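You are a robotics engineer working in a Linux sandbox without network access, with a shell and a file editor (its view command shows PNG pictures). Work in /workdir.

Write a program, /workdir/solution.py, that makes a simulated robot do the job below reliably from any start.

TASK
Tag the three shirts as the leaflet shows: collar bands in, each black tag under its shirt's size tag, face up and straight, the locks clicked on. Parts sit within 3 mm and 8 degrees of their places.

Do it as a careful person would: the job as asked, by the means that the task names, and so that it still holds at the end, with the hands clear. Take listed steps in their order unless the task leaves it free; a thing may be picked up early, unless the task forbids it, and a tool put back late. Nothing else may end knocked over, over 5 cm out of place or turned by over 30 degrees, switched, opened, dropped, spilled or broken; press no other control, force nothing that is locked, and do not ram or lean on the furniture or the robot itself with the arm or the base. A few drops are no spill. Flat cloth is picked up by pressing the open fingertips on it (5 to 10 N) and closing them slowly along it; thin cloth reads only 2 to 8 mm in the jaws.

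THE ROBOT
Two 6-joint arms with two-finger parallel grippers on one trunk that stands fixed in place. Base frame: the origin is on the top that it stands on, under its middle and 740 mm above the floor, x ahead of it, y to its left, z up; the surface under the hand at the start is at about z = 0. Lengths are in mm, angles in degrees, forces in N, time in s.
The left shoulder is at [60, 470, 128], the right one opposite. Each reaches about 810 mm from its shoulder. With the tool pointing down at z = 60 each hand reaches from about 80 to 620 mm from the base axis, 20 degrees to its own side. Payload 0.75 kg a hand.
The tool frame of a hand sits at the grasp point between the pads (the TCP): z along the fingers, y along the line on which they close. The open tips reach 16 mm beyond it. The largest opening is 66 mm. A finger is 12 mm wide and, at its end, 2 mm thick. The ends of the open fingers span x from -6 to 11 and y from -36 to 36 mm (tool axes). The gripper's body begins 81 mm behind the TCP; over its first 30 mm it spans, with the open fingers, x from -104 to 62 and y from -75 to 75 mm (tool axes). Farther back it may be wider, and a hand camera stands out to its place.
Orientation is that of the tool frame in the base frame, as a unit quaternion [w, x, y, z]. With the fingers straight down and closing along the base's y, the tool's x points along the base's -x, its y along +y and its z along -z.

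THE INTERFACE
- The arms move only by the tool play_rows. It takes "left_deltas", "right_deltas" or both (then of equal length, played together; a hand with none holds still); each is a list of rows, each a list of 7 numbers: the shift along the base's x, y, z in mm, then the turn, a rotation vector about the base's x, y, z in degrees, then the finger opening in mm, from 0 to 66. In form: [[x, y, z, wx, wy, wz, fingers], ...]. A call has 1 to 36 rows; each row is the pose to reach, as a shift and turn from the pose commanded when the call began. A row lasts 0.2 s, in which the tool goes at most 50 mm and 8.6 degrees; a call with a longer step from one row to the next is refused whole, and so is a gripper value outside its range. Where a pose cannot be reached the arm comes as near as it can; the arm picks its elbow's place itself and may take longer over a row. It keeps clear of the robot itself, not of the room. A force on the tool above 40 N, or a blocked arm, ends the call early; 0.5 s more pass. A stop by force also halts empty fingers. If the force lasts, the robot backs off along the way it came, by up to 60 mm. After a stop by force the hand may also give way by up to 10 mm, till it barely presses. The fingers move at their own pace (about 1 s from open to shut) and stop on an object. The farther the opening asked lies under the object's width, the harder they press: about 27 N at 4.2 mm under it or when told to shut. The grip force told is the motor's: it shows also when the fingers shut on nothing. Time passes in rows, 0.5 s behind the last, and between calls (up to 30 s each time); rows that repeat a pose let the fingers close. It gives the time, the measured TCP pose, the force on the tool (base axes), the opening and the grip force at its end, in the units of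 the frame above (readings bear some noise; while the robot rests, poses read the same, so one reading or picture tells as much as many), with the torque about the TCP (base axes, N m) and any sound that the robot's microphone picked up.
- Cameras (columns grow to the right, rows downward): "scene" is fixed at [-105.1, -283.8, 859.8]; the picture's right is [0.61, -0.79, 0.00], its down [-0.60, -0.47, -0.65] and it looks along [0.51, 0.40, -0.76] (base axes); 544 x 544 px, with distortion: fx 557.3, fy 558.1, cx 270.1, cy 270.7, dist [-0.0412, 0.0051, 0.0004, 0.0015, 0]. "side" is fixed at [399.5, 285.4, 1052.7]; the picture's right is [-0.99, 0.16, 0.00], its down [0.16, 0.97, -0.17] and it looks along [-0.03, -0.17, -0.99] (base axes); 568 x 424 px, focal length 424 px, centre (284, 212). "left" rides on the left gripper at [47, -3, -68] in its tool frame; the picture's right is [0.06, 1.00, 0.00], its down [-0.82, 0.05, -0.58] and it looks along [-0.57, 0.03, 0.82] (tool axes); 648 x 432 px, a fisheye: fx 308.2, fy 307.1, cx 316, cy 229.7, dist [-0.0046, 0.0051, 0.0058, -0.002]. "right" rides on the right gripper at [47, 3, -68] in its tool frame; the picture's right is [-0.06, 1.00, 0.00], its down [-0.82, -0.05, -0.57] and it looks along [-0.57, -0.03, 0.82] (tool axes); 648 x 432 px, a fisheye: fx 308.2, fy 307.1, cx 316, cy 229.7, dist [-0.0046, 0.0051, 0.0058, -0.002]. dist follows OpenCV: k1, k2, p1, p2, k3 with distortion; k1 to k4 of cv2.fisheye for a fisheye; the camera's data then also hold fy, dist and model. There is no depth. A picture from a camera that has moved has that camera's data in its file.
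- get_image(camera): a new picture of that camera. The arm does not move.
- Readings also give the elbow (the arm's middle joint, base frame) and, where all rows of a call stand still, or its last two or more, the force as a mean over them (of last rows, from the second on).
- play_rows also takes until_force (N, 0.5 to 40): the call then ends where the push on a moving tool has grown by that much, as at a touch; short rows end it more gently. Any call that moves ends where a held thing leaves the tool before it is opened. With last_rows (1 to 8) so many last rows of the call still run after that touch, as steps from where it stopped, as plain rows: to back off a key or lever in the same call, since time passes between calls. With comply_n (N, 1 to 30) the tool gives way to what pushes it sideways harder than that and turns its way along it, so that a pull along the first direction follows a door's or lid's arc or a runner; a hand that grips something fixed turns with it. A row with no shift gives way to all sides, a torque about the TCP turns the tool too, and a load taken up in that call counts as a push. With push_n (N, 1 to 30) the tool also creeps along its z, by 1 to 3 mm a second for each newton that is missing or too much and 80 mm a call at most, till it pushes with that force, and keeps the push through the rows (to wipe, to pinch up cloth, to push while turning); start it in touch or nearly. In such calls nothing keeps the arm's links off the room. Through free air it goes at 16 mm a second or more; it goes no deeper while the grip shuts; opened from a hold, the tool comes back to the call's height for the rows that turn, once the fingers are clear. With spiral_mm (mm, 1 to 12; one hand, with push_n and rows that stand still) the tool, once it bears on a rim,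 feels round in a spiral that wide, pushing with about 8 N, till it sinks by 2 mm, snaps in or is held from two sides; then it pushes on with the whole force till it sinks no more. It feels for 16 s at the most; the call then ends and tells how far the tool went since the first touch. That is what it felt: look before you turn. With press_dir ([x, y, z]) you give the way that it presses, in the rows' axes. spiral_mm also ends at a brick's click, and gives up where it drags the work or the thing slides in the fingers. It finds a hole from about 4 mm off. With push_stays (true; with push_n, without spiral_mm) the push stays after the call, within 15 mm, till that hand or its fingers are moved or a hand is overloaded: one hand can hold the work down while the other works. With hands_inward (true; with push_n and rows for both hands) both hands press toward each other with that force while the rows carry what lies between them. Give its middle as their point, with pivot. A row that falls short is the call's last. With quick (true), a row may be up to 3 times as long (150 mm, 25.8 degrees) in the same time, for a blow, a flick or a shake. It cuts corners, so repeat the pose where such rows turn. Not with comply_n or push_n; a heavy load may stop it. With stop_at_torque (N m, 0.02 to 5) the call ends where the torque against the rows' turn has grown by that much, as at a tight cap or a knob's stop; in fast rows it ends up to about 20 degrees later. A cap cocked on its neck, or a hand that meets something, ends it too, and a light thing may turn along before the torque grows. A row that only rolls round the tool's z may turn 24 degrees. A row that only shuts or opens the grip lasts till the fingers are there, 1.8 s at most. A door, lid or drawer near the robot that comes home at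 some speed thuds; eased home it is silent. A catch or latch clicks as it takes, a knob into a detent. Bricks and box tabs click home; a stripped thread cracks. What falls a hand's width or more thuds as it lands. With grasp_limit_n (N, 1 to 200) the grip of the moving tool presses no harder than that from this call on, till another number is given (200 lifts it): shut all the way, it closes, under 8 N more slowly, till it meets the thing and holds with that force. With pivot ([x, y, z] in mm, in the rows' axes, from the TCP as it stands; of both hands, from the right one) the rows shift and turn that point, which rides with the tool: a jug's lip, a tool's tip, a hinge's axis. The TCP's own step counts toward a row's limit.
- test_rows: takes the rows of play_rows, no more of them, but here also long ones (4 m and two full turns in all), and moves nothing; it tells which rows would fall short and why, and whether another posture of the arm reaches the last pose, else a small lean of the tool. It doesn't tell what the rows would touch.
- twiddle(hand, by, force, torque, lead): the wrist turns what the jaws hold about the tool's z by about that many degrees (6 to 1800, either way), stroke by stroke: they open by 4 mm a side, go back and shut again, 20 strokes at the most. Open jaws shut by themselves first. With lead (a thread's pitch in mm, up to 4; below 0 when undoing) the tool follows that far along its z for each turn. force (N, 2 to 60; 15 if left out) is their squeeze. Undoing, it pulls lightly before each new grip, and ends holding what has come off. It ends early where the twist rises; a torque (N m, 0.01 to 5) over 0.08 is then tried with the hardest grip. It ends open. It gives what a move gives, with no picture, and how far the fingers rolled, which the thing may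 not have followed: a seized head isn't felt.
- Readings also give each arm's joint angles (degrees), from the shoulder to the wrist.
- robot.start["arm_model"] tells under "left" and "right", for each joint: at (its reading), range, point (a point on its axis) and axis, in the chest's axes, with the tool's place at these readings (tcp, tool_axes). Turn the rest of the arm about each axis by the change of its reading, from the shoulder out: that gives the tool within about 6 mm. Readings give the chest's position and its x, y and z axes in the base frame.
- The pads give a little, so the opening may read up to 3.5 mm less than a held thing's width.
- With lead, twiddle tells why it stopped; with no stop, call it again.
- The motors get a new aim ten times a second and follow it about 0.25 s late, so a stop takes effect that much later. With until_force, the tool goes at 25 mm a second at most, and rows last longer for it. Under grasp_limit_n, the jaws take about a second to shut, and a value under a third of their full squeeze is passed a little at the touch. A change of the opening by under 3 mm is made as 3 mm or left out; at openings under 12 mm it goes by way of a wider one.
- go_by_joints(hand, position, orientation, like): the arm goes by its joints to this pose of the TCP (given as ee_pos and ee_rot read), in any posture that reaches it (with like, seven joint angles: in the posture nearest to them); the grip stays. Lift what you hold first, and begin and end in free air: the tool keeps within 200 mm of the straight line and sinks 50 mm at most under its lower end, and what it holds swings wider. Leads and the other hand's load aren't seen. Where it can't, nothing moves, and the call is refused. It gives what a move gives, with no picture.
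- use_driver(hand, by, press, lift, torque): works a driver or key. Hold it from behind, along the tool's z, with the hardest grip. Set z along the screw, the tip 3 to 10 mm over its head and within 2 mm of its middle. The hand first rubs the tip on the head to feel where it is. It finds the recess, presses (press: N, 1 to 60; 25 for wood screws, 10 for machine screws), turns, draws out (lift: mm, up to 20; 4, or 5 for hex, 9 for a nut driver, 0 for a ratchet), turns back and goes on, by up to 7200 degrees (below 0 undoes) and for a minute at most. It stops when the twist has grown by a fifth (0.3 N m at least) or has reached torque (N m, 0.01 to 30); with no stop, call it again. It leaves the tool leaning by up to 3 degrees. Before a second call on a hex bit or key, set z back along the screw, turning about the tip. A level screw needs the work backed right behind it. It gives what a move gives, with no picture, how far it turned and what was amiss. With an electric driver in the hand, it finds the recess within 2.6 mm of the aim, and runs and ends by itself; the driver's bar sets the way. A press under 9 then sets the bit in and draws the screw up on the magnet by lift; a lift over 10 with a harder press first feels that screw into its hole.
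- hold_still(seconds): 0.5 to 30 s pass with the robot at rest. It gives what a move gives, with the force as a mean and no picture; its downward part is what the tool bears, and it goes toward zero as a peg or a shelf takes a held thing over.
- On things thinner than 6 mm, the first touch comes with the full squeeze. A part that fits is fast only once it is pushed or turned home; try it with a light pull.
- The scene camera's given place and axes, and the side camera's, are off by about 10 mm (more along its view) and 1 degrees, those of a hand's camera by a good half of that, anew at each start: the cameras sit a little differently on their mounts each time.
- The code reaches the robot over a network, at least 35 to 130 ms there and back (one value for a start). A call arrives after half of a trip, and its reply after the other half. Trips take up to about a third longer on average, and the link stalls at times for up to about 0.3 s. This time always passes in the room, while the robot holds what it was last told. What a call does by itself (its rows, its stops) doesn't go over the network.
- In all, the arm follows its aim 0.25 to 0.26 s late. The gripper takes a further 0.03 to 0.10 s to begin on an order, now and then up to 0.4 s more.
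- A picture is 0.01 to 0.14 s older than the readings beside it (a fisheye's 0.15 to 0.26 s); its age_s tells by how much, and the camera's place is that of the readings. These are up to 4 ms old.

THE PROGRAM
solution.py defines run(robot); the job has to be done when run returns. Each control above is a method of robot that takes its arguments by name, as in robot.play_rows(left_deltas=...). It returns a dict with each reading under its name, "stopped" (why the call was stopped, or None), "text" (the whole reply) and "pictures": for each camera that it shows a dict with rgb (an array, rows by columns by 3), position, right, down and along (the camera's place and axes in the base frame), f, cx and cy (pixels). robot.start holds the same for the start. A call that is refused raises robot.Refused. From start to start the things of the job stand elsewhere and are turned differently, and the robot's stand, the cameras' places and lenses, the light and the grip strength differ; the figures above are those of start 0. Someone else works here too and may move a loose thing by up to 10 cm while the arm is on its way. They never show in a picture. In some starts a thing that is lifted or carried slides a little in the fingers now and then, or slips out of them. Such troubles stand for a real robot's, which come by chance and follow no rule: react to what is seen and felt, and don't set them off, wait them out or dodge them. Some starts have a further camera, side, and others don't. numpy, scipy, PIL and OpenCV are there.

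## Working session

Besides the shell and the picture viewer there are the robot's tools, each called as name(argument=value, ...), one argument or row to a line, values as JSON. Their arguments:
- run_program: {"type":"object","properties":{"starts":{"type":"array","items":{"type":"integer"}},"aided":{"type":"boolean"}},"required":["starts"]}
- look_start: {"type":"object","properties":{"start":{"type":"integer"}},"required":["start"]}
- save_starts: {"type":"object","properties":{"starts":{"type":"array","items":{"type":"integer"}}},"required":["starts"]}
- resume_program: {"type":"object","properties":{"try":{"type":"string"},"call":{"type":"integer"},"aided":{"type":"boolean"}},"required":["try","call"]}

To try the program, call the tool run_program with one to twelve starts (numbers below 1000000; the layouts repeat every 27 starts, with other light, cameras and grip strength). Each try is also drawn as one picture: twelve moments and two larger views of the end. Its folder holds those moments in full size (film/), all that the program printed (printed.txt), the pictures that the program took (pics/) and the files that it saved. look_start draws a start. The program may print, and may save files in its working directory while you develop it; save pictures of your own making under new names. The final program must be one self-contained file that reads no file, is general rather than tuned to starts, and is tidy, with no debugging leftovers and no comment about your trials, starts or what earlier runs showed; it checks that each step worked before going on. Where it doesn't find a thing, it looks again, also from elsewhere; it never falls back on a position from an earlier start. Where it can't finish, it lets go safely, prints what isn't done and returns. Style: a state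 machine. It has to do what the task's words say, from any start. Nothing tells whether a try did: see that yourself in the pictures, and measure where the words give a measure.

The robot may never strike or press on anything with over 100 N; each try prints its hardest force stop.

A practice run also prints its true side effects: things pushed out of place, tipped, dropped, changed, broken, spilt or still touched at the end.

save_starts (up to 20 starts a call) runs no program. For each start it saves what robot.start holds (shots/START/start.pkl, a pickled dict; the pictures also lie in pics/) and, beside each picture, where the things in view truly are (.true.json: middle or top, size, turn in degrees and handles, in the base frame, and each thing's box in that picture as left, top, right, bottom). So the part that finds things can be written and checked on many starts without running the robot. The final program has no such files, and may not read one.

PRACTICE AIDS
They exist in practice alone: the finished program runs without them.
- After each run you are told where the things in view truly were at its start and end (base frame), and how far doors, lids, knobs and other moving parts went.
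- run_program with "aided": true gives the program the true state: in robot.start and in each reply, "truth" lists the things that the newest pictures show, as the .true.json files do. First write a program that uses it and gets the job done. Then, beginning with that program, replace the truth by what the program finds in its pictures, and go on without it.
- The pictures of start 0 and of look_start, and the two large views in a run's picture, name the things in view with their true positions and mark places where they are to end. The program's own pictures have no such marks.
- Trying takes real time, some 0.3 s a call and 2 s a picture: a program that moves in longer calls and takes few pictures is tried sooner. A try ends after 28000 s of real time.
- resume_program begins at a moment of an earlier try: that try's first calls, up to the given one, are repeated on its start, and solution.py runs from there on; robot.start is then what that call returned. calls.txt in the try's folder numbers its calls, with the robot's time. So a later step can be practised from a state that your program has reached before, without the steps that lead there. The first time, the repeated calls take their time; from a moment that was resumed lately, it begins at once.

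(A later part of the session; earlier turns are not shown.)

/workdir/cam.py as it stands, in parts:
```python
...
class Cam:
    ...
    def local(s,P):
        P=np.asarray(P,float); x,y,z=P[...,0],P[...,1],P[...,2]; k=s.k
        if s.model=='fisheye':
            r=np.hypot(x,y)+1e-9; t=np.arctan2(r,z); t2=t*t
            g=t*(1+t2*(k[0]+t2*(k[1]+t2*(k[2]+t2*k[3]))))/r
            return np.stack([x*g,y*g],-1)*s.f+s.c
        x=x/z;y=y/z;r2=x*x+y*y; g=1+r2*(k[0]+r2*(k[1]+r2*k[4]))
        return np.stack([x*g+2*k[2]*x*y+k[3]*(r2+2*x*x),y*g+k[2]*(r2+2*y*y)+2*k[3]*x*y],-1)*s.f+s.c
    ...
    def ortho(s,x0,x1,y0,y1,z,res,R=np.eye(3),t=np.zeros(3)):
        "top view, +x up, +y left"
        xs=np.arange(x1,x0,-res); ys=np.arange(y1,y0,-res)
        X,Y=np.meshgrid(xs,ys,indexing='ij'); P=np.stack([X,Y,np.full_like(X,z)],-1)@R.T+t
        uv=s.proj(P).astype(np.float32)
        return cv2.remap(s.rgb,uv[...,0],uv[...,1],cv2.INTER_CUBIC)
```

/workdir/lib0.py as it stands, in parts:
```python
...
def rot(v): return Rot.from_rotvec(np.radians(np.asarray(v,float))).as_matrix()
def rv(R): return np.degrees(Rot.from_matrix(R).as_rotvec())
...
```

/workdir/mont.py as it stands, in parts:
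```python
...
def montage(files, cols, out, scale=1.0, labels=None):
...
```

View /workdir/v/a.png

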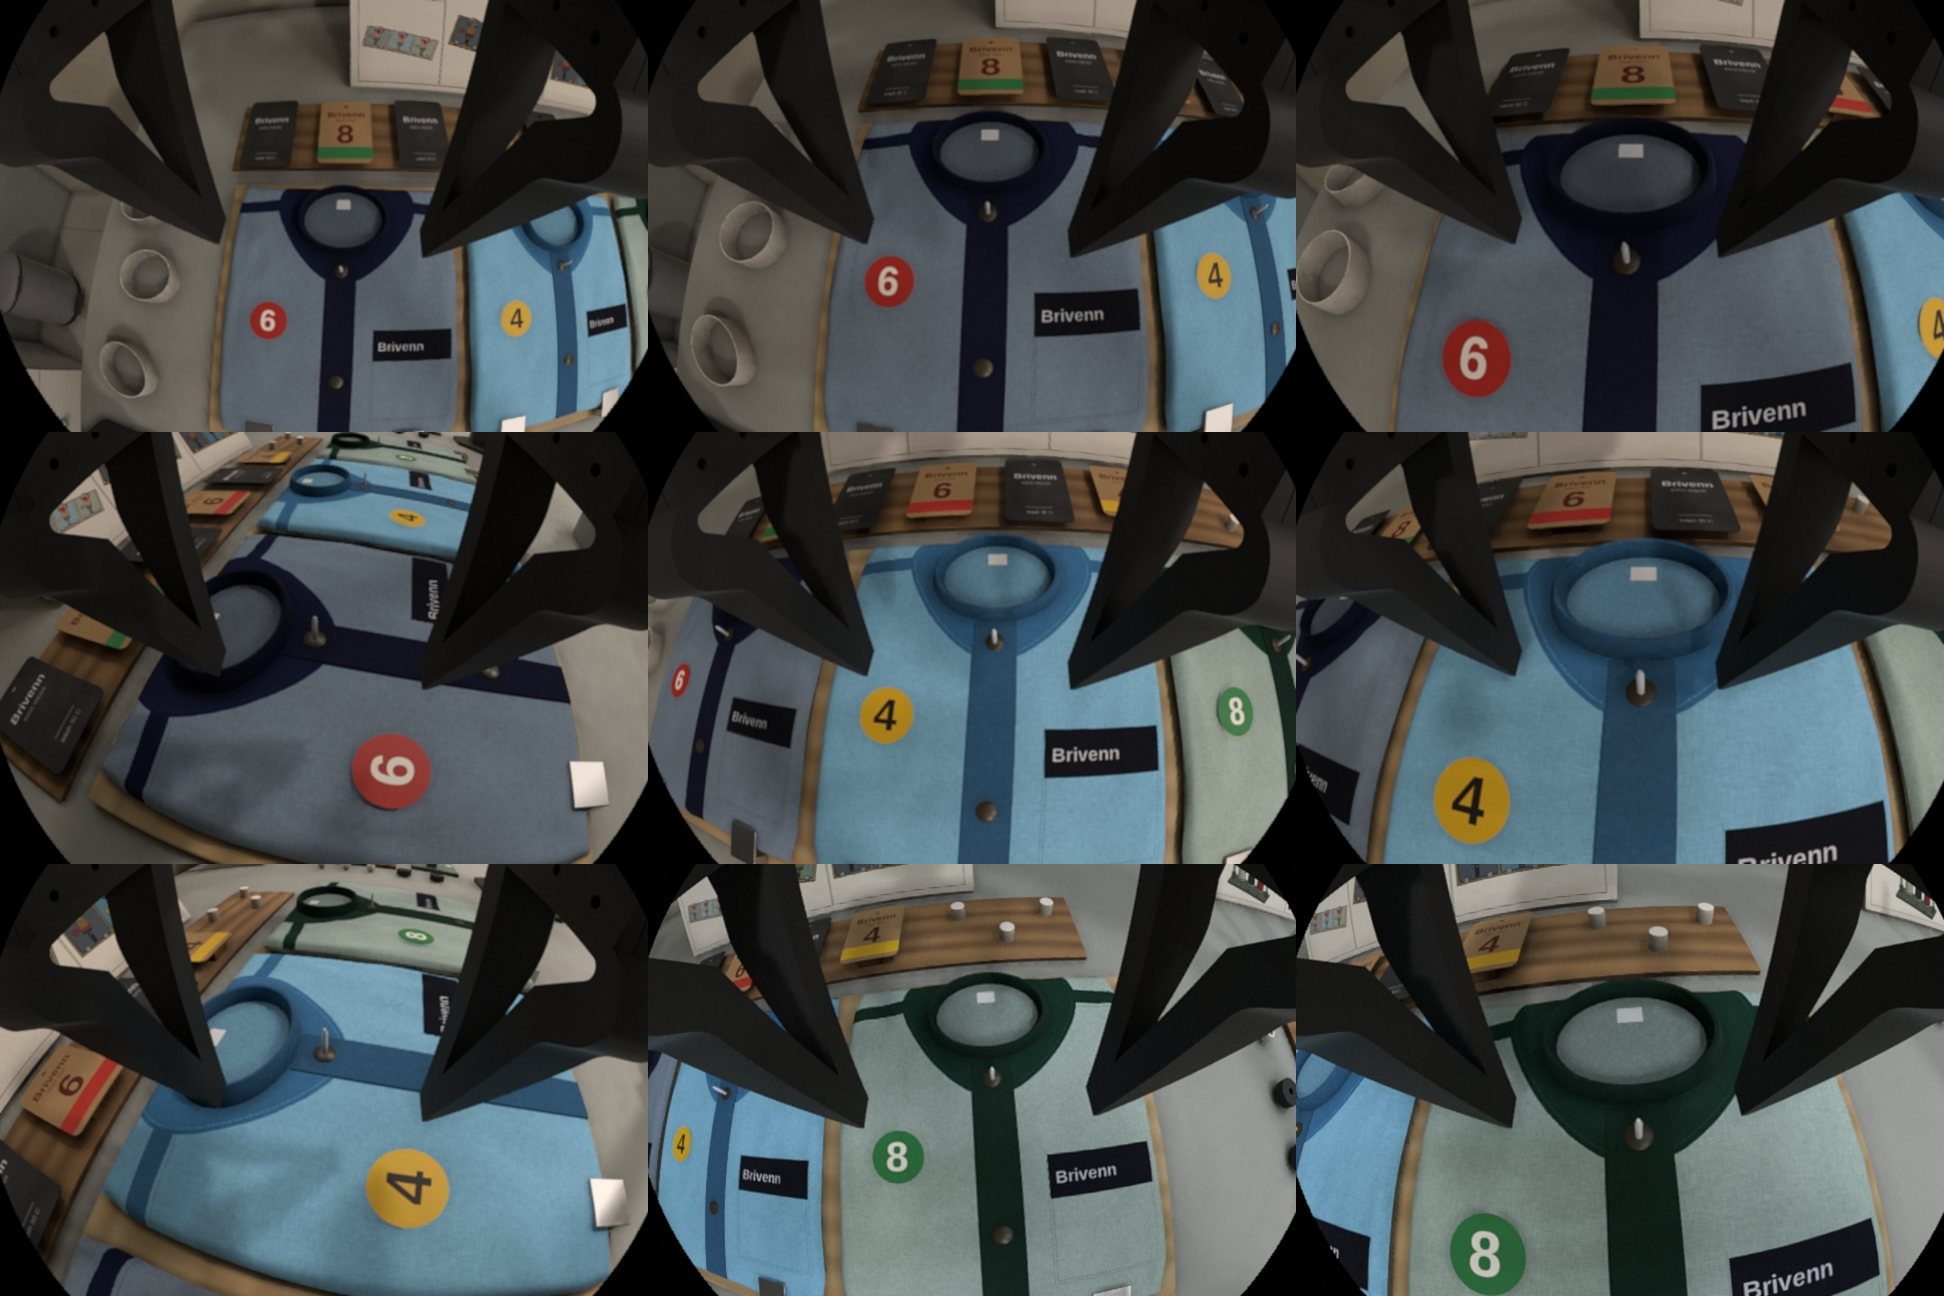

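```bash
cd /workdir; python3 - <<'E'
import pickle
from kin import *; from cam import *; from mont import montage
L=pickle.load(open('runs/006_start1/log.pkl','rb'))
P=[e for e in L if e['kind']=='pic' and e['tag']=='survey']
ims=[]
for i,y in ((0,210),(8,0),(16,-210)):
    e=P[i]; c=Cam(e['r']['pictures'][e['cam']])
    im=c.ortho(-130,130,y-110,y+110,22,0.35,t=np.array([310,56,0]))[...,::-1].astype(float)
    im=np.clip(255*(im/np.percentile(im,98))**0.6,0,255).astype(np.uint8)
    for x in range(-120,130,20):
        r=int((130-x)/0.35); cv2.line(im,(0,r),(12,r),(0,0,255)); cv2.putText(im,str(x),(14,r+4),0,0.4,(0,0,255))
    for yy in range(-100,110,20):
        r=int((110-yy)/0.35); cv2.line(im,(r,0),(r,12),(0,0,255)); cv2.putText(im,str(yy),(r-10,24),0,0.4,(0,0,255))
    ims.append(im)
montage(ims,3,'v/a.png')
E
```

```text
(no output)
```

View /workdir/v/a.png

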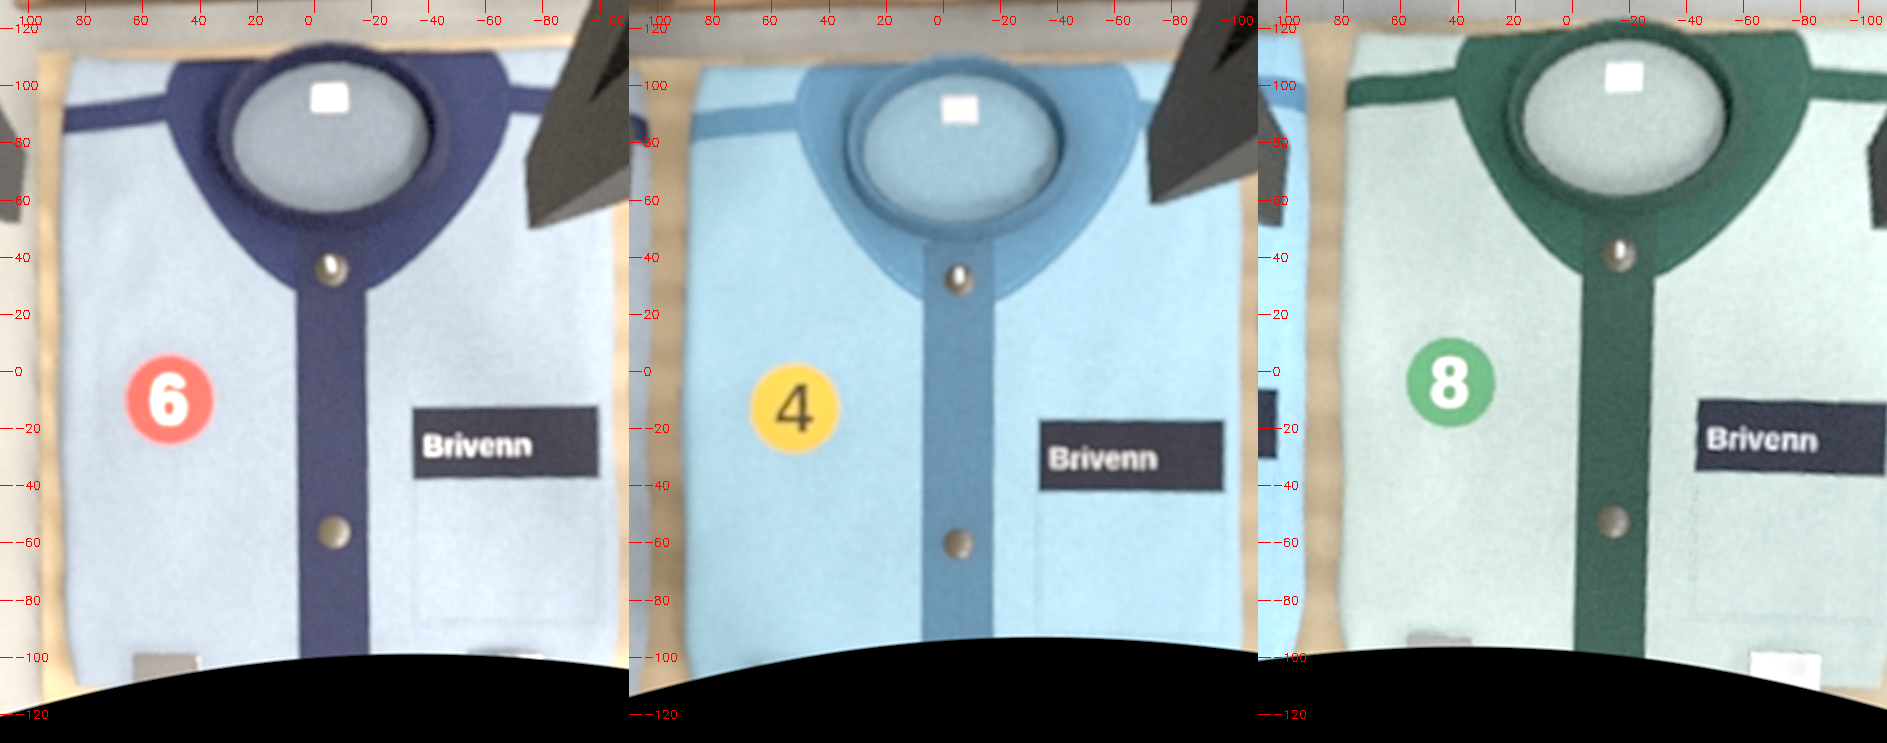

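```bash
cd /workdir; cat > edge.py <<'E'
import numpy as np, cv2
from scipy.spatial.transform import Rotation as Rot
def rotr(v): return cv2.Rodrigues(np.asarray(v,float))[0]
def line(a,b,step=3,trim=1.0):
    a=np.array(a,float);b=np.array(b,float);L=np.linalg.norm(b-a);n=max(2,int(round(L/step)))
    return a,b,n
def seg(a,b,n,trim=1.0):
    a=np.array(a,float);b=np.array(b,float);L=np.linalg.norm(b-a);t=(b-a)/L
    s=np.linspace(trim,L-trim,n); return a+s[:,None]*t,np.tile(t,(n,1))
def arc(c,a,b,n,t0=0,t1=360):
    t=np.radians(t0+(t1-t0)*(np.arange(n)+.5)/n)
    P=np.array(c,float)+np.stack([a*np.cos(t),b*np.sin(t),0*t],1); T=np.stack([-a*np.sin(t),b*np.cos(t),0*t],1)
    return P,T/np.linalg.norm(T,axis=1,keepdims=True)
def rect(x0,x1,y0,y1,z,nx,ny,trim=1.5):
    S=[seg((x0,y0,z),(x1,y0,z),nx,trim),seg((x1,y0,z),(x1,y1,z),ny,trim),seg((x1,y1,z),(x0,y1,z),nx,trim),seg((x0,y1,z),(x0,y0,z),ny,trim)]
    return np.vstack([s[0] for s in S]),np.vstack([s[1] for s in S])
def sample(img,uv):
    uv=uv.astype(np.float32); return cv2.remap(img,uv[...,0],uv[...,1],cv2.INTER_LINEAR,borderMode=cv2.BORDER_REPLICATE)
def measure(img,mask,uv,n,D,w):
    "search +-w px along n for a colour step D; returns offset, strength"
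    s=np.arange(-w-1,w+1.01,0.5); t=np.stack([-n[:,1],n[:,0]],1)
    g=uv[:,None]+s[None,:,None]*n[:,None]
    prof=sum(sample(img,g+k*t[:,None]) for k in(-1.2,0,1.2))/3
    d=prof[:,4:]-prof[:,:-4]
    sc=np.einsum('nsc,nc->ns',d,D/np.linalg.norm(D,axis=1,keepdims=True))
    ok=sample(mask,g)[:,2:-2]>0.99
    s=s[2:-2]; sc=np.where(ok,sc,0)
    k=np.clip(np.argmax(sc*(1-0.3*(s/w)**2),1),1,len(s)-2); i=np.arange(len(k))
    k=np.clip(k+(sc[i,k+1]>sc[i,k])-(sc[i,k-1]>sc[i,k]).astype(int),1,len(s)-2)
    a,b,c=sc[i,k-1],sc[i,k],sc[i,k+1]
    off=s[k]+0.5*np.clip(0.5*(a-c)/np.minimum(a-2*b+c,-1e-6),-1,1)
    good=ok[i,k-1]&ok[i,k+1]&ok[:,len(s)//2]&(b>=a)&(b>=c)
    return off,np.where(good,b,0)
def normals(cam,Pc,Tc):
    uv=cam.local(Pc); t=cam.local(Pc+0.2*Tc)-uv; t/=np.linalg.norm(t,axis=1,keepdims=True)+1e-12
    return uv,np.stack([-t[:,1],t[:,0]],1)   # right-hand side of the tangent as seen from above
def fit(cam,img,mask,model,R,t,widths=(14,10,6,4,3,2.5,2.5),srot=0.1,spos=30,thr=5):
    "R,t: object in camera"
    P,T,D=model; R0,t0=R.copy(),t.copy()
    for w in widths:
        uv,n=normals(cam,P@R.T+t,T@R.T); off,st=measure(img,mask,uv,n,D,w)
        m=uv+off[:,None]*n; use=st>thr
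        for it in range(4):
            Q=P@R.T; Pc=Q+t; uv=cam.local(Pc)
            G=np.stack([((cam.local(Pc+e*0.01)-uv)*n).sum(1)*100 for e in np.eye(3)],1)
            J=np.hstack([np.cross(Q,G),G]); r=((m-uv)*n).sum(1)
            c=max(0.5,w/(3+2*it)); W=use*np.minimum(st/20,1)/(1+(r/c)**2)**2
            pr=np.array([1/srot**2]*3+[1/spos**2]*3)
            x0=np.r_[cv2.Rodrigues(R@R0.T)[0].ravel(),t-t0]
            H=J.T@(J*W[:,None])+np.diag(pr)
            dx=np.linalg.solve(H,J.T@(W*r)-pr*x0)
            R=rotr(dx[:3])@R; t=t+dx[3:]
    inl=use&(abs(r)<1.0)
    return R,t,dict(m=m,n=n,inl=inl,use=use,r=r,uv=uv,H=H,st=st)
def basemask(cam):
    h,w=cam.rgb.shape[:2]; v,u=np.mgrid[:h,:w]
    return ((np.hypot(u-cam.c[0],v-cam.c[1])<322)&(u>2)&(v>2)&(u<w-3)&(v<h-3)).astype(np.float32)
def overlay(cam,info,k=2,gamma=0.7):
    im=cam.rgb[...,::-1].astype(float); im=np.clip(255*(im/np.percentile(im,99))**gamma,0,255).astype(np.uint8)
    im=cv2.resize(im,None,fx=k,fy=k,interpolation=cv2.INTER_CUBIC)
    for inf in info:
        for p,i in zip(inf['uv'],inf['inl']):
            if np.all(np.isfinite(p)) and abs(p).max()<5000: cv2.circle(im,tuple(np.round(((p+.5)*k-.5)*16).astype(int)),16,(0,255,0) if i else (0,0,255),-1,cv2.LINE_AA,4)
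    return im
E
cat > ba1.py <<'E'
import pickle,sys
from kin import *; from cam import *; from edge import *; from mont import montage
from scipy.optimize import least_squares
from scipy.sparse import lil_matrix
np.set_printoptions(precision=2,suppress=True,linewidth=170)
BODY={210:(110,125,155),0:(110,175,215),-210:(160,190,170)}
TRIM={210:(20,20,50),0:(50,110,160),-210:(15,50,35)}
STK={210:(200,45,40),0:(230,180,30),-210:(50,140,70)}
par=dict(sx=-45,sy=56,sr=15,sz=0.3,lx0=-72,lx1=-48,ly0=-93,ly1=-28.5,lz=0.3,pw=12,pz=0.5,nx0=55,nx1=65,nw=6.5,nz=0.3,
 f0=-4,f1=3,f2=13,f3=27,f4=42,fz=0.3,pitch=210)
FY=np.array([17,26,36,46,54.])
from scipy.interpolate import CubicSpline
def shirt(p,k):
    b,tr,st=[np.array(x[k],float) for x in (BODY,TRIM,STK)]
    parts=[(arc((p['sx'],p['sy'],p['sz']),p['sr'],p['sr'],32),b-st),(rect(p['lx0'],p['lx1'],p['ly0'],p['ly1'],p['lz'],6,14),b-[15,15,25]),
     (seg((-150+10,-p['pw'],p['pz']),(-12,-p['pw'],p['pz']),30),b-tr),(seg((-12,p['pw'],p['pz']),(-140,p['pw'],p['pz']),30),b-tr),
     (rect(p['nx0'],p['nx1'],-p['nw'],p['nw'],p['nz'],4,5),np.array([-1.,-1,-1]))]
    cs=CubicSpline(FY,[p['f%d'%i] for i in range(5)]); y=np.linspace(16,55,22)
    for s in(1,-1):
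        P=np.stack([cs(y),s*y,0*y+p['fz']],1); T=-s*np.stack([cs(y,1),s+0*y,0*y],1); T/=np.linalg.norm(T,axis=1,keepdims=True)
        parts.append(((P,T),b-tr))
    return np.vstack([a[0] for a,_ in parts])+[0,k/210*p['pitch'],0],np.vstack([a[1] for a,_ in parts]),np.vstack([np.tile(d,(len(a[0]),1)) for a,d in parts])
def board(p):
    S=[shirt(p,k) for k in(210,0,-210)]; return [np.vstack([s[i] for s in S]) for i in range(3)]
def fingermask(cam):
    g=cv2.GaussianBlur(cam.rgb.astype(np.float32),(0,0),1.5); m=basemask(cam)
    for poly in ([(240,160),(225,225),(170,432),(0,432),(0,230),(205,160)],[(405,160),(440,160),(648,240),(648,432),(470,432),(410,225)]):
        cv2.fillPoly(m,[np.array(poly)],0)
    return m
def coarse(cam,img,mask,model,R,t):
    P,T,D=model; best=None
    Dn=D/np.linalg.norm(D,axis=1,keepdims=True)
    b=cv2.GaussianBlur(img,(0,0),2)
    for a in(-3,0,3):
      Ra=R@rot([0,0,a])
      for dx in range(-21,22,3):
        for dy in range(-21,22,3):
            tt=t+R@[dx,dy,0]; uv,n=normals(cam,P@Ra.T+tt,T@Ra.T)
            d=(sample(b,(uv+2*n)[None])-sample(b,(uv-2*n)[None]))[0]
            s=(np.clip((d*Dn).sum(1),-30,30)*sample(mask,uv[None])[0]).sum()
            if best is None or s>best[0]: best=(s,Ra,tt)
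    return best[1:]
if __name__=='__main__':
    L=pickle.load(open('runs/006_start1/log.pkl','rb'))
    PE=[e for e in L if e['kind']=='pic']
    V=[]
    for e in PE:
        c=Cam(e['r']['pictures'][e['cam']]); img=c.rgb.astype(np.float32); mask=fingermask(c)
        y=min((210,0,-210),key=lambda k:abs(56+k-e['p'][1]))
        R=c.R.T; t=c.R.T@(np.array([310+37,56+y,22])-c.p)
        m=shirt(par,y); m=(m[0]-[0,y,0],m[1],m[2])
        R,t=coarse(c,img,mask,m,R,t); R,t,inf=fit(c,img,mask,m,R,t)
        t=t-R@[0,y,0]; R,t,inf=fit(c,img,mask,board(par),R,t,widths=(5,4,3,3))
        V.append(dict(e=e,c=c,img=img,mask=mask,R=R,t=t,inf=inf))
    names=[k for k in par if k not in('pitch','fz')]
    for rnd in range(3):
        def unpack(x): return {**par,**dict(zip(names,x))}
        def res(x):
            P=board(unpack(x))[0]; out=[]
            for i,v in enumerate(V):
                d=x[len(names)+6*i:][:6]; u=v['inf']['use']&(abs(v['inf']['r'])<2.5)
                uv=v['c'].local(P[u]@(rotr(d[:3]/100)@v['R']).T+v['t']+d[3:])
                out.append(((v['inf']['m'][u]-uv)*v['inf']['n'][u]).sum(1))
            out.append([(x[names.index('f0')]+4)*10]); return out
        x0=np.r_[[par[k] for k in names],np.zeros(6*len(V))]; r0=res(x0)
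        S=lil_matrix((sum(map(len,r0)),len(x0))); S[:,:len(names)]=1; k=0
        for i,r in enumerate(r0[:-1]): S[k:k+len(r),len(names)+6*i:len(names)+6*i+6]=1; k+=len(r)
        s=least_squares(lambda x:np.concatenate(res(x)),x0,jac_sparsity=S,loss='soft_l1',f_scale=0.3,max_nfev=25,x_scale='jac')
        par=unpack(s.x)
        for i,v in enumerate(V):
            d=s.x[len(names)+6*i:][:6]
            v['R'],v['t'],v['inf']=fit(v['c'],v['img'],v['mask'],board(par),rotr(d[:3]/100)@v['R'],v['t']+d[3:],widths=(4,3,2.5))
        print({k:round(float(x),2) for k,x in par.items()},np.median(abs(s.fun)))
    pickle.dump((par,V),open('ba1.pkl','wb'))
    for v in V:
        c=v['c']; Rc=v['R'].T; pc=-Rc@v['t']+[347,56,22]; e=v['e']
        print(e['arm'][0],e['tag'],e['p'],v['inf']['inl'].sum(),v['inf']['use'].sum(),'dp',pc-c.p,'dR',rv(Rc@c.R.T),'tool',rv(e['R'].T@Rc@c.R.T@e['R']))
    montage([cv2.rotate(overlay(V[i]['c'],[V[i]['inf']],1.5),cv2.ROTATE_180) for i in(4,6)],2,'v/a.png')
E
time python3 ba1.py
```

```text
{'sx': -43.68, 'sy': 55.56, 'sr': 15.15, 'sz': 0.65, 'lx0': -71.23, 'lx1': -46.82, 'ly0': -92.21, 'ly1': -27.59, 'lz': 0.95, 'pw': 12.29, 'pz': 1.38, 'nx0': 55.63, 'nx1': 64.98, 'nw': 6.08, 'nz': 1.22, 'f0': -4.0, 'f1': 3.24, 'f2': 13.97, 'f3': 28.55, 'f4': 44.22, 'fz': 0.3, 'pitch': 210.0} 0.23190097225814116
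{'sx': -43.39, 'sy': 55.69, 'sr': 15.21, 'sz': 0.35, 'lx0': -71.09, 'lx1': -46.61, 'ly0': -91.38, 'ly1': -27.39, 'lz': 0.95, 'pw': 12.32, 'pz': 0.96, 'nx0': 55.2, 'nx1': 64.5, 'nw': 6.03, 'nz': 1.7, 'f0': -4.0, 'f1': 3.21, 'f2': 14.29, 'f3': 29.01, 'f4': 44.54, 'fz': 0.3, 'pitch': 210.0} 0.1997192822236844
{'sx': -43.34, 'sy': 55.91, 'sr': 15.29, 'sz': 0.34, 'lx0': -71.18, 'lx1': -46.63, 'ly0': -91.24, 'ly1': -27.42, 'lz': 0.77, 'pw': 12.34, 'pz': 0.8, 'nx0': 54.95, 'nx1': 64.23, 'nw': 6.02, 'nz': 2.05, 'f0': -4.0, 'f1': 3.27, 'f2': 14.44, 'f3': 29.1, 'f4': 44.65, 'fz': 0.3, 'pitch': 210.0} 0.2068418002591736
l survey [331.1 265.1 196.4] 317 339 dp [ 3.22 -2.36 -3.62] dR [ 1.94  0.07 -0.52] tool [-2.01  0.07  0.14]
l survey [309.4 267.6 119.8] 220 247 dp [ 1.69 -2.48 -2.6 ] dR [ 1.68 -0.4  -1.13] tool [-1.86 -0.4   0.8 ]
l survey [353.6 266.4 112.7] 145 181 dp [-0.4  -1.32 -1.84] dR [ 1.15 -0.7  -1.1 ] tool [-1.16 -0.69  1.1 ]
l survey [373.4 268.1  79.1] 91 98 dp [-2.   -3.94 -1.12] dR [ 1.92 -1.01 -1.24] tool [-1.93 -1.01  1.24]
l survey [347.  267.8  64.8] 125 129 dp [ 0.22 -2.52 -0.6 ] dR [ 0.97 -0.53 -1.52] tool [-1.   -0.55  1.5 ]
l survey [358.4 306.8  74.6] 134 135 dp [-2.13 -3.95 -0.82] dR [ 1.63 -0.5  -1.35] tool [-1.6   0.68  1.3 ]
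l survey [337.4 307.1  76.9] 411 452 dp [-0.63 -4.62  1.85] dR [ 3.17  0.33 -1.88] tool [0.07 3.25 1.77]
l survey [267.9 270.   96.5] 168 187 dp [ 3.66 -2.76 -2.29] dR [ 1.41 -0.74 -1.38] tool [-1.43 -0.74  1.35]
l step [354.5 267.9  92.8] 126 132 dp [-0.33 -1.68 -1.07] dR [ 0.99 -0.66 -1.31] tool [-0.98 -0.65  1.32]
l step [363.5 267.2  93.8] 109 116 dp [-0.88 -1.9  -1.02] dR [ 1.08 -0.68 -1.26] tool [-1.07 -0.67  1.27]
l step [372.3 267.8  94.1] 100 118 dp [-2.54 -3.97 -1.96] dR [ 2.03 -1.24 -1.25] tool [-2.03 -1.22  1.28]
l step [370.7 267.8  93.2] 66 94 dp [ -3.57 -10.42  -4.48] dR [ 4.63 -2.2  -0.31] tool [-4.63 -2.19  0.34]
l step [359.  268.7  84.9] 118 124 dp [-0.08 -1.8  -1.09] dR [ 1.01 -0.53 -1.34] tool [-1.04 -0.54  1.31]
l step [351.  268.9  84.7] 126 134 dp [ 0.65 -1.82 -1.62] dR [ 0.98 -0.58 -1.35] tool [-1.01 -0.59  1.33]
l step [358.5 274.5  88. ] 121 129 dp [-0.64 -2.06 -1.49] dR [ 0.97 -0.61 -1.33] tool [-0.98 -0.62  1.32]
l step [357.1 283.6  84.8] 119 124 dp [-0.65 -2.23 -1.58] dR [ 0.96 -0.63 -1.33] tool [-0.99 -0.63  1.31]
l step [355.7 281.2  84.9] 124 129 dp [-0.29 -2.06 -1.32] dR [ 0.95 -0.59 -1.36] tool [-0.98 -0.59  1.34]
l step [357.  270.6  90.6] 123 131 dp [-0.43 -1.7  -1.37] dR [ 0.98 -0.63 -1.3 ] tool [-0.99 -0.62  1.3 ]
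l step [356.8 261.8  93.6] 117 128 dp [-0.31 -1.59 -1.1 ] dR [ 1.02 -0.62 -1.31] tool [-1.01 -0.61  1.32]
l step [356.5 267.6  93. ] 122 129 dp [-0.15 -1.77 -1.07] dR [ 1.   -0.65 -1.27] tool [-1.01 -0.65  1.25]
l step [355.2 268.6  97.2] 129 137 dp [-0.   -1.41 -1.52] dR [ 0.96 -0.6  -1.21] tool [-0.99 -0.61  1.18]
l step [356.8 267.6  97.3] 126 136 dp [-0.3  -1.29 -1.38] dR [ 1.   -0.64 -1.23] tool [-1.02 -0.65  1.21]
l step [358.3 266.5  93.2] 119 126 dp [-0.44 -1.51 -1.26] dR [ 1.01 -0.64 -1.3 ] tool [-1.01 -0.63  1.3 ]
l step [358.6 266.8  88.9] 114 121 dp [-0.72 -1.68 -0.94] dR [ 0.96 -0.64 -1.32] tool [-0.95 -0.63  1.34]
l survey [331.9  60.2 201.1] 450 497 dp [ 3.91 -3.41 -2.21] dR [ 1.92 -0.68  0.21] tool [-1.86 -0.69 -0.52]
l survey [310.3  58.2 104.9] 184 216 dp [ 1.97  3.42 -3.31] dR [-0.33 -1.52 -0.66] tool [ 0.23 -1.54  0.66]
l survey [357.2  58.7 109.5] 149 165 dp [ 1.37  2.59 -1.53] dR [-0.15 -1.18 -0.45] tool [ 0.15 -1.18  0.45]
l survey [376.8  58.5  77.5] 79 91 dp [-1.15 -1.97 -1.77] dR [ 1.59 -1.93 -0.51] tool [-1.59 -1.93  0.52]
l survey [349.4  61.3  52.5] 114 118 dp [ 1.14 -0.78 -0.81] dR [ 0.64 -1.37 -0.92] tool [-0.65 -1.4   0.88]
l survey [357.5  97.3  65.6] 127 130 dp [-1.32 -2.08 -1.1 ] dR [ 1.41 -1.55 -0.83] tool [-2.1  -0.29  0.76]
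l survey [337.3  98.   66.9] 107 146 dp [ 5.02 -7.25  2.82] dR [ 5.03  1.   -2.44] tool [0.46 5.2  2.24]
l survey [268.4  59.6 101.5] 154 171 dp [ 3.94  1.81 -2.28] dR [-0.23 -1.63 -0.91] tool [ 0.23 -1.63  0.91]
l step [356.9  58.3  91.1] 136 153 dp [ 0.85  1.89 -1.01] dR [-0.01 -1.32 -0.63] tool [ 0.01 -1.32  0.63]
r survey [ 329.5 -153.3  203.9] 225 253 dp [ 5.51 14.15 -7.75] dR [0.03 1.57 1.42] tool [ 0.21  1.58 -1.4 ]
r survey [ 311.5 -155.1  123.3] 187 219 dp [ 4.55  5.58 -6.23] dR [1.7  1.1  0.62] tool [-1.56  1.11 -0.91]
r survey [ 355.9 -156.4  116.1] 148 161 dp [ 3.35  4.62 -5.46] dR [1.58 0.94 0.77] tool [-1.59  0.94 -0.77]
r survey [ 376.7 -156.1   83.2] 61 89 dp [ 1.39 -5.42 -8.69] dR [ 5.96 -0.98  2.45] tool [-5.97 -0.96 -2.44]
r survey [ 350.1 -157.2   65.2] 108 117 dp [ 4.63  3.   -4.63] dR [1.87 0.82 0.36] tool [-1.86  0.82 -0.4 ]
r survey [ 358.7 -195.4   75.1] 104 118 dp [ 6.74  7.65 -4.7 ] dR [1.92 1.52 0.55] tool [-2.43 -0.06 -0.62]
r survey [ 337.8 -196.3   76.2] 187 261 dp [ 7.62 11.43 -1.96] dR [1.36 1.77 0.64] tool [-2.06 -1.01 -0.37]
r survey [ 268.5 -158.   103. ] 149 165 dp [ 6.55  4.38 -5.25] dR [1.39 1.53 0.41] tool [-1.39  1.53 -0.41]
r step [ 356.3 -155.6   95.1] 117 135 dp [ 4.89  5.05 -5.18] dR [1.2  1.   0.64] tool [-1.21  1.   -0.62]
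real	0m13.444s
user	0m12.320s
sys	0m0.952s
```

```bash
cd /workdir; cat > t.py <<'E'
from ba1 import *
par,V=pickle.load(open('ba1.pkl','rb'))
ims=[]
for i in (6,11,30,36):
    v=V[i]; im=overlay(v['c'],[v['inf']],1.5); inf=v['inf']
    for p,r,n,u in zip(inf['uv'],inf['r'],inf['n'],inf['use']):
        if u:
            a=(p+.5)*1.5-.5; b=a+n*r*15; cv2.line(im,tuple(np.round(a).astype(int)),tuple(np.round(b).astype(int)),(0,255,255),1)
    ims.append(cv2.rotate(im,cv2.ROTATE_180))
montage(ims,2,'v/a.png')
E
python3 t.py
```

```text
(no output)
```

View /workdir/v/a.png

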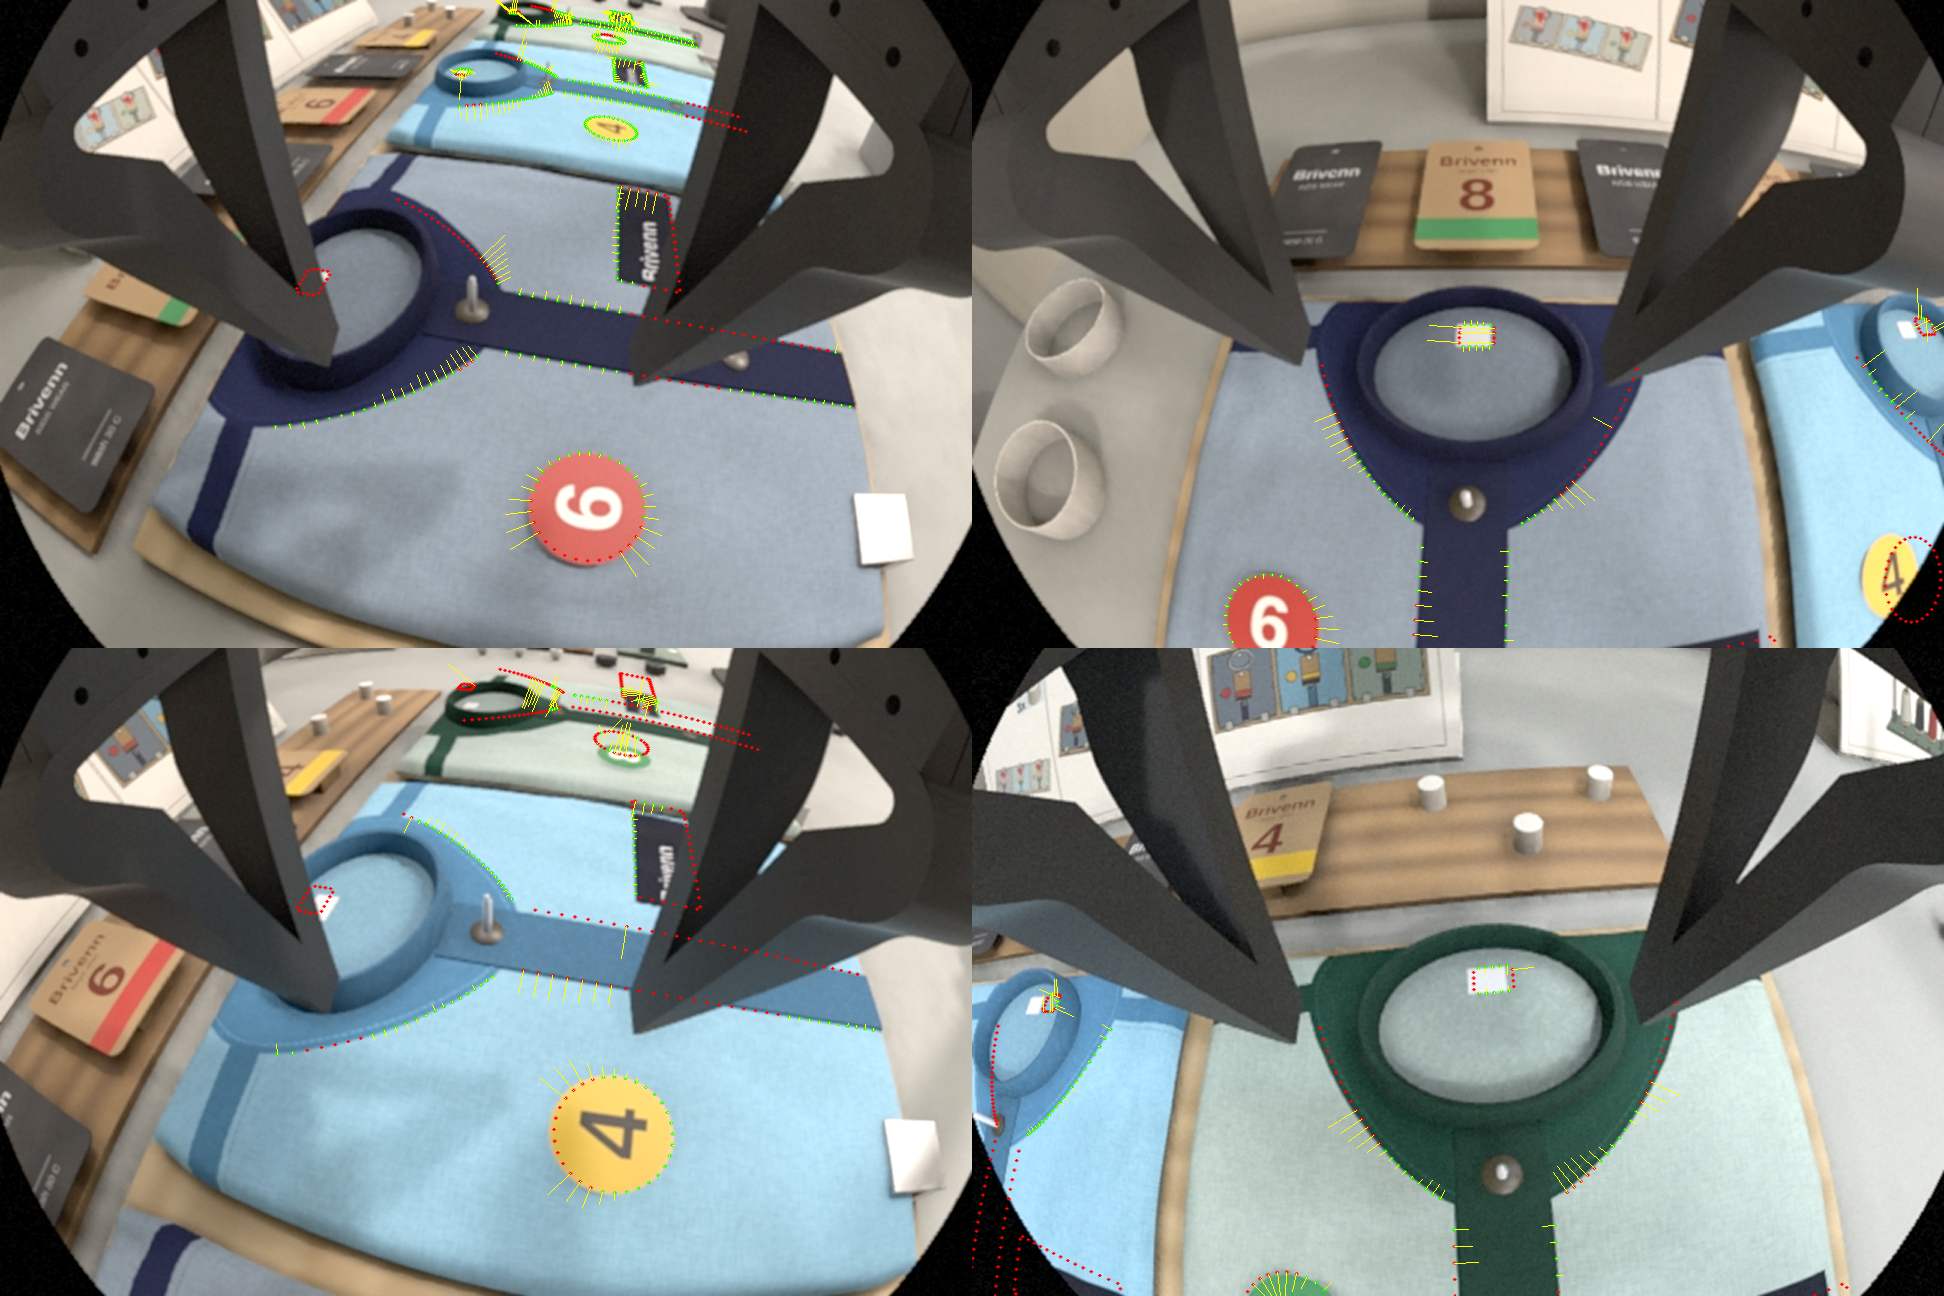

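```bash
cd /workdir; cat > ba2.py <<'E'
from ba1 import *
import ba1
def own(p,k):
    m=shirt(p,k); return (m[0]-[0,k/210*p['pitch'],0],m[1],m[2])
if __name__=='__main__':
    par=dict(ba1.par)
    L=pickle.load(open('runs/006_start1/log.pkl','rb'))
    PE=[e for e in L if e['kind']=='pic']
    V=[]
    for e in PE:
        c=Cam(e['r']['pictures'][e['cam']]); img=c.rgb.astype(np.float32); mask=fingermask(c)
        y=min((210,0,-210),key=lambda k:abs(56+k-e['p'][1]))
        R=c.R.T; t=c.R.T@(np.array([310+37,56+y,22])-c.p)
        m=own(par,y)
        R,t=coarse(c,img,mask,m,R,t); R,t,inf=fit(c,img,mask,m,R,t)
        V.append(dict(e=e,c=c,img=img,mask=mask,R=R,t=t,inf=inf,y=y))
    names=[k for k in par if k not in('pitch','fz','sr')]
    for rnd in range(4):
        def unpack(x): return {**par,**dict(zip(names,x))}
        def res(x):
            P=own(unpack(x),0)[0]; out=[]
            for i,v in enumerate(V):
                d=x[len(names)+6*i:][:6]; u=v['inf']['use']&(abs(v['inf']['r'])<3.5)
                uv=v['c'].local(P[u]@(rotr(d[:3]/100)@v['R']).T+v['t']+d[3:])
                out.append(((v['inf']['m'][u]-uv)*v['inf']['n'][u]).sum(1))
            out.append([(x[names.index('f0')]+4)*10]); return out
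        x=np.r_[[par[k] for k in names],np.zeros(6*len(V))]
        for it in range(5):
            r0=res(x); r=np.concatenate(r0); J=np.zeros((len(r),len(x))); idx=np.r_[0,np.cumsum([len(a) for a in r0])]
            for j in range(len(names)):
                y=x.copy(); y[j]+=1e-3; J[:,j]=(np.concatenate(res(y))-r)*1e3
            for j in range(6):
                y=x.copy(); y[len(names)+j::6]+=1e-3; d=(np.concatenate(res(y))-r)*1e3
                for i in range(len(V)): J[idx[i]:idx[i+1],len(names)+6*i+j]=d[idx[i]:idx[i+1]]
            W=1/(1+(r/0.5)**2); x=x-np.linalg.solve(J.T@(J*W[:,None])+1e-4*np.eye(len(x)),J.T@(W*r))
        par=unpack(x)
        for i,v in enumerate(V):
            d=x[len(names)+6*i:][:6]
            v['R'],v['t'],v['inf']=fit(v['c'],v['img'],v['mask'],own(par,v['y']),rotr(d[:3]/100)@v['R'],v['t']+d[3:],widths=(6,4,3,2.5))
    print({k:round(float(x),2) for k,x in par.items()},np.median(abs(r)))
    pickle.dump((par,V),open('ba2.pkl','wb'))
    for v in V:
        c=v['c']; Rc=v['R'].T; pc=-Rc@v['t']+[347,56+v['y'],22]; e=v['e']
        print(e['arm'][0],e['tag'],e['p'],v['inf']['inl'].sum(),v['inf']['use'].sum(),'%.2f'%np.median(abs(v['inf']['r'][v['inf']['use']])),'dp',pc-c.p,'dR',rv(Rc@c.R.T))
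E
time python3 ba2.py
```

```text
{'sx': -42.71, 'sy': 54.62, 'sr': 15.0, 'sz': 1.23, 'lx0': -69.61, 'lx1': -45.63, 'ly0': -88.05, 'ly1': -26.71, 'lz': 0.79, 'pw': 12.01, 'pz': 1.15, 'nx0': 52.74, 'nx1': 61.66, 'nw': 5.83, 'nz': 1.74, 'f0': -4.0, 'f1': 3.54, 'f2': 14.9, 'f3': 29.93, 'f4': 46.68, 'fz': 0.3, 'pitch': 210.0} 0.11339923460510795
l survey [331.1 265.1 196.4] 169 174 0.14 dp [  6.69  -4.2  -10.49] dR [ 2.45  0.68 -0.39]
l survey [309.4 267.6 119.8] 160 163 0.15 dp [ 4.66 -2.92 -6.74] dR [ 1.88  0.1  -1.1 ]
l survey [353.6 266.4 112.7] 120 124 0.07 dp [ 2.41 -3.93 -5.78] dR [ 2.15  0.07 -1.04]
l survey [373.4 268.1  79.1] 68 75 0.08 dp [ 0.67 -4.19 -3.75] dR [ 2.1   0.14 -1.29]
l survey [347.  267.8  64.8] 115 118 0.10 dp [ 2.27 -4.32 -3.32] dR [ 1.96  0.1  -1.43]
l survey [358.4 306.8  74.6] 134 135 0.11 dp [-0.8  -7.46 -2.91] dR [ 2.51  0.   -1.4 ]
l survey [337.4 307.1  76.9] 94 111 0.19 dp [  3.26 -12.79   0.38] dR [ 5.69  1.96 -2.43]
l survey [267.9 270.   96.5] 146 149 0.13 dp [ 7.59 -3.03 -5.14] dR [ 1.56 -0.31 -1.39]
l step [354.5 267.9  92.8] 112 117 0.09 dp [ 2.1  -4.24 -4.52] dR [ 2.09  0.07 -1.23]
l step [363.5 267.2  93.8] 98 103 0.09 dp [ 1.41 -4.32 -4.6 ] dR [ 2.13  0.08 -1.22]
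l step [372.3 267.8  94.1] 75 80 0.09 dp [ 1.27 -3.99 -4.73] dR [ 2.09  0.19 -1.17]
l step [370.7 267.8  93.2] 77 83 0.11 dp [ 1.34 -4.2  -4.33] dR [ 2.06  0.05 -1.15]
l step [359.  268.7  84.9] 105 110 0.08 dp [ 1.95 -4.15 -4.44] dR [ 2.09  0.14 -1.28]
l step [351.  268.9  84.7] 115 119 0.11 dp [ 2.93 -4.25 -4.88] dR [ 2.08  0.11 -1.27]
l step [358.5 274.5  88. ] 113 118 0.07 dp [ 1.61 -4.75 -4.73] dR [ 2.09  0.12 -1.27]
l step [357.1 283.6  84.8] 114 118 0.10 dp [ 1.59 -4.95 -4.53] dR [ 2.03  0.12 -1.29]
l step [355.7 281.2  84.9] 115 119 0.10 dp [ 1.97 -4.82 -4.3 ] dR [ 2.06  0.15 -1.3 ]
l step [357.  270.6  90.6] 111 117 0.08 dp [ 1.82 -4.24 -4.74] dR [ 2.06  0.06 -1.25]
l step [356.8 261.8  93.6] 106 110 0.09 dp [ 2.   -3.88 -4.74] dR [ 2.07  0.08 -1.22]
l step [356.5 267.6  93. ] 110 114 0.08 dp [ 2.13 -4.35 -4.63] dR [ 2.12  0.05 -1.21]
l step [355.2 268.6  97.2] 117 122 0.07 dp [ 2.39 -4.21 -5.21] dR [ 2.12  0.12 -1.15]
l step [356.8 267.6  97.3] 113 118 0.07 dp [ 2.09 -4.   -5.05] dR [ 2.14  0.09 -1.17]
l step [358.3 266.5  93.2] 109 113 0.07 dp [ 1.86 -4.04 -4.83] dR [ 2.12  0.08 -1.23]
l step [358.6 266.8  88.9] 105 110 0.08 dp [ 1.48 -4.11 -4.37] dR [ 2.05  0.06 -1.26]
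l survey [331.9  60.2 201.1] 169 176 0.11 dp [  6.12  -1.02 -11.11] dR [ 1.39 -0.34  0.37]
l survey [310.3  58.2 104.9] 160 168 0.14 dp [ 5.35 -1.07 -6.49] dR [ 1.33 -0.75 -0.52]
l survey [357.2  58.7 109.5] 117 124 0.12 dp [ 3.13 -1.99 -5.77] dR [ 1.54 -0.71 -0.37]
l survey [376.8  58.5  77.5] 64 71 0.11 dp [ 1.13 -2.66 -4.56] dR [ 1.97 -0.88 -0.56]
l survey [349.4  61.3  52.5] 111 113 0.11 dp [ 2.94 -2.35 -3.11] dR [ 1.55 -0.77 -0.83]
l survey [357.5  97.3  65.6] 128 129 0.08 dp [ 0.13 -5.6  -2.74] dR [ 2.39 -0.97 -0.91]
l survey [337.3  98.   66.9] 83 103 0.15 dp [  3.9  -10.17   0.99] dR [ 5.42  0.72 -2.12]
l survey [268.4  59.6 101.5] 149 157 0.17 dp [ 8.4  -1.15 -5.05] dR [ 0.93 -1.04 -0.88]
l step [356.9  58.3  91.1] 109 115 0.14 dp [ 2.55 -1.81 -4.65] dR [ 1.54 -0.83 -0.54]
r survey [ 329.5 -153.3  203.9] 171 177 0.12 dp [  7.9    0.82 -14.08] dR [3.07 1.91 1.49]
r survey [ 311.5 -155.1  123.3] 166 175 0.13 dp [  7.46   1.65 -10.04] dR [2.99 1.67 0.7 ]
r survey [ 355.9 -156.4  116.1] 120 125 0.12 dp [ 5.8   1.01 -9.31] dR [2.88 1.68 0.83]
r survey [ 376.7 -156.1   83.2] 60 68 0.13 dp [ 4.96  1.03 -8.43] dR [3.   1.2  0.65]
r survey [ 350.1 -157.2   65.2] 104 107 0.14 dp [ 6.42  1.09 -7.09] dR [2.84 1.47 0.42]
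r survey [ 358.7 -195.4   75.1] 105 112 0.15 dp [ 6.36  7.15 -9.93] dR [3.25 1.42 0.49]
r survey [ 337.8 -196.3   76.2] 123 132 0.12 dp [ 5.7  11.83 -8.53] dR [2.99 1.28 0.29]
r survey [ 268.5 -158.   103. ] 144 152 0.15 dp [10.44  1.98 -8.22] dR [2.32 1.98 0.46]
r step [ 356.3 -155.6   95.1] 105 111 0.10 dp [ 6.53  1.19 -8.6 ] dR [2.77 1.51 0.68]
real	0m7.944s
user	0m9.126s
sys	0m0.653s
```

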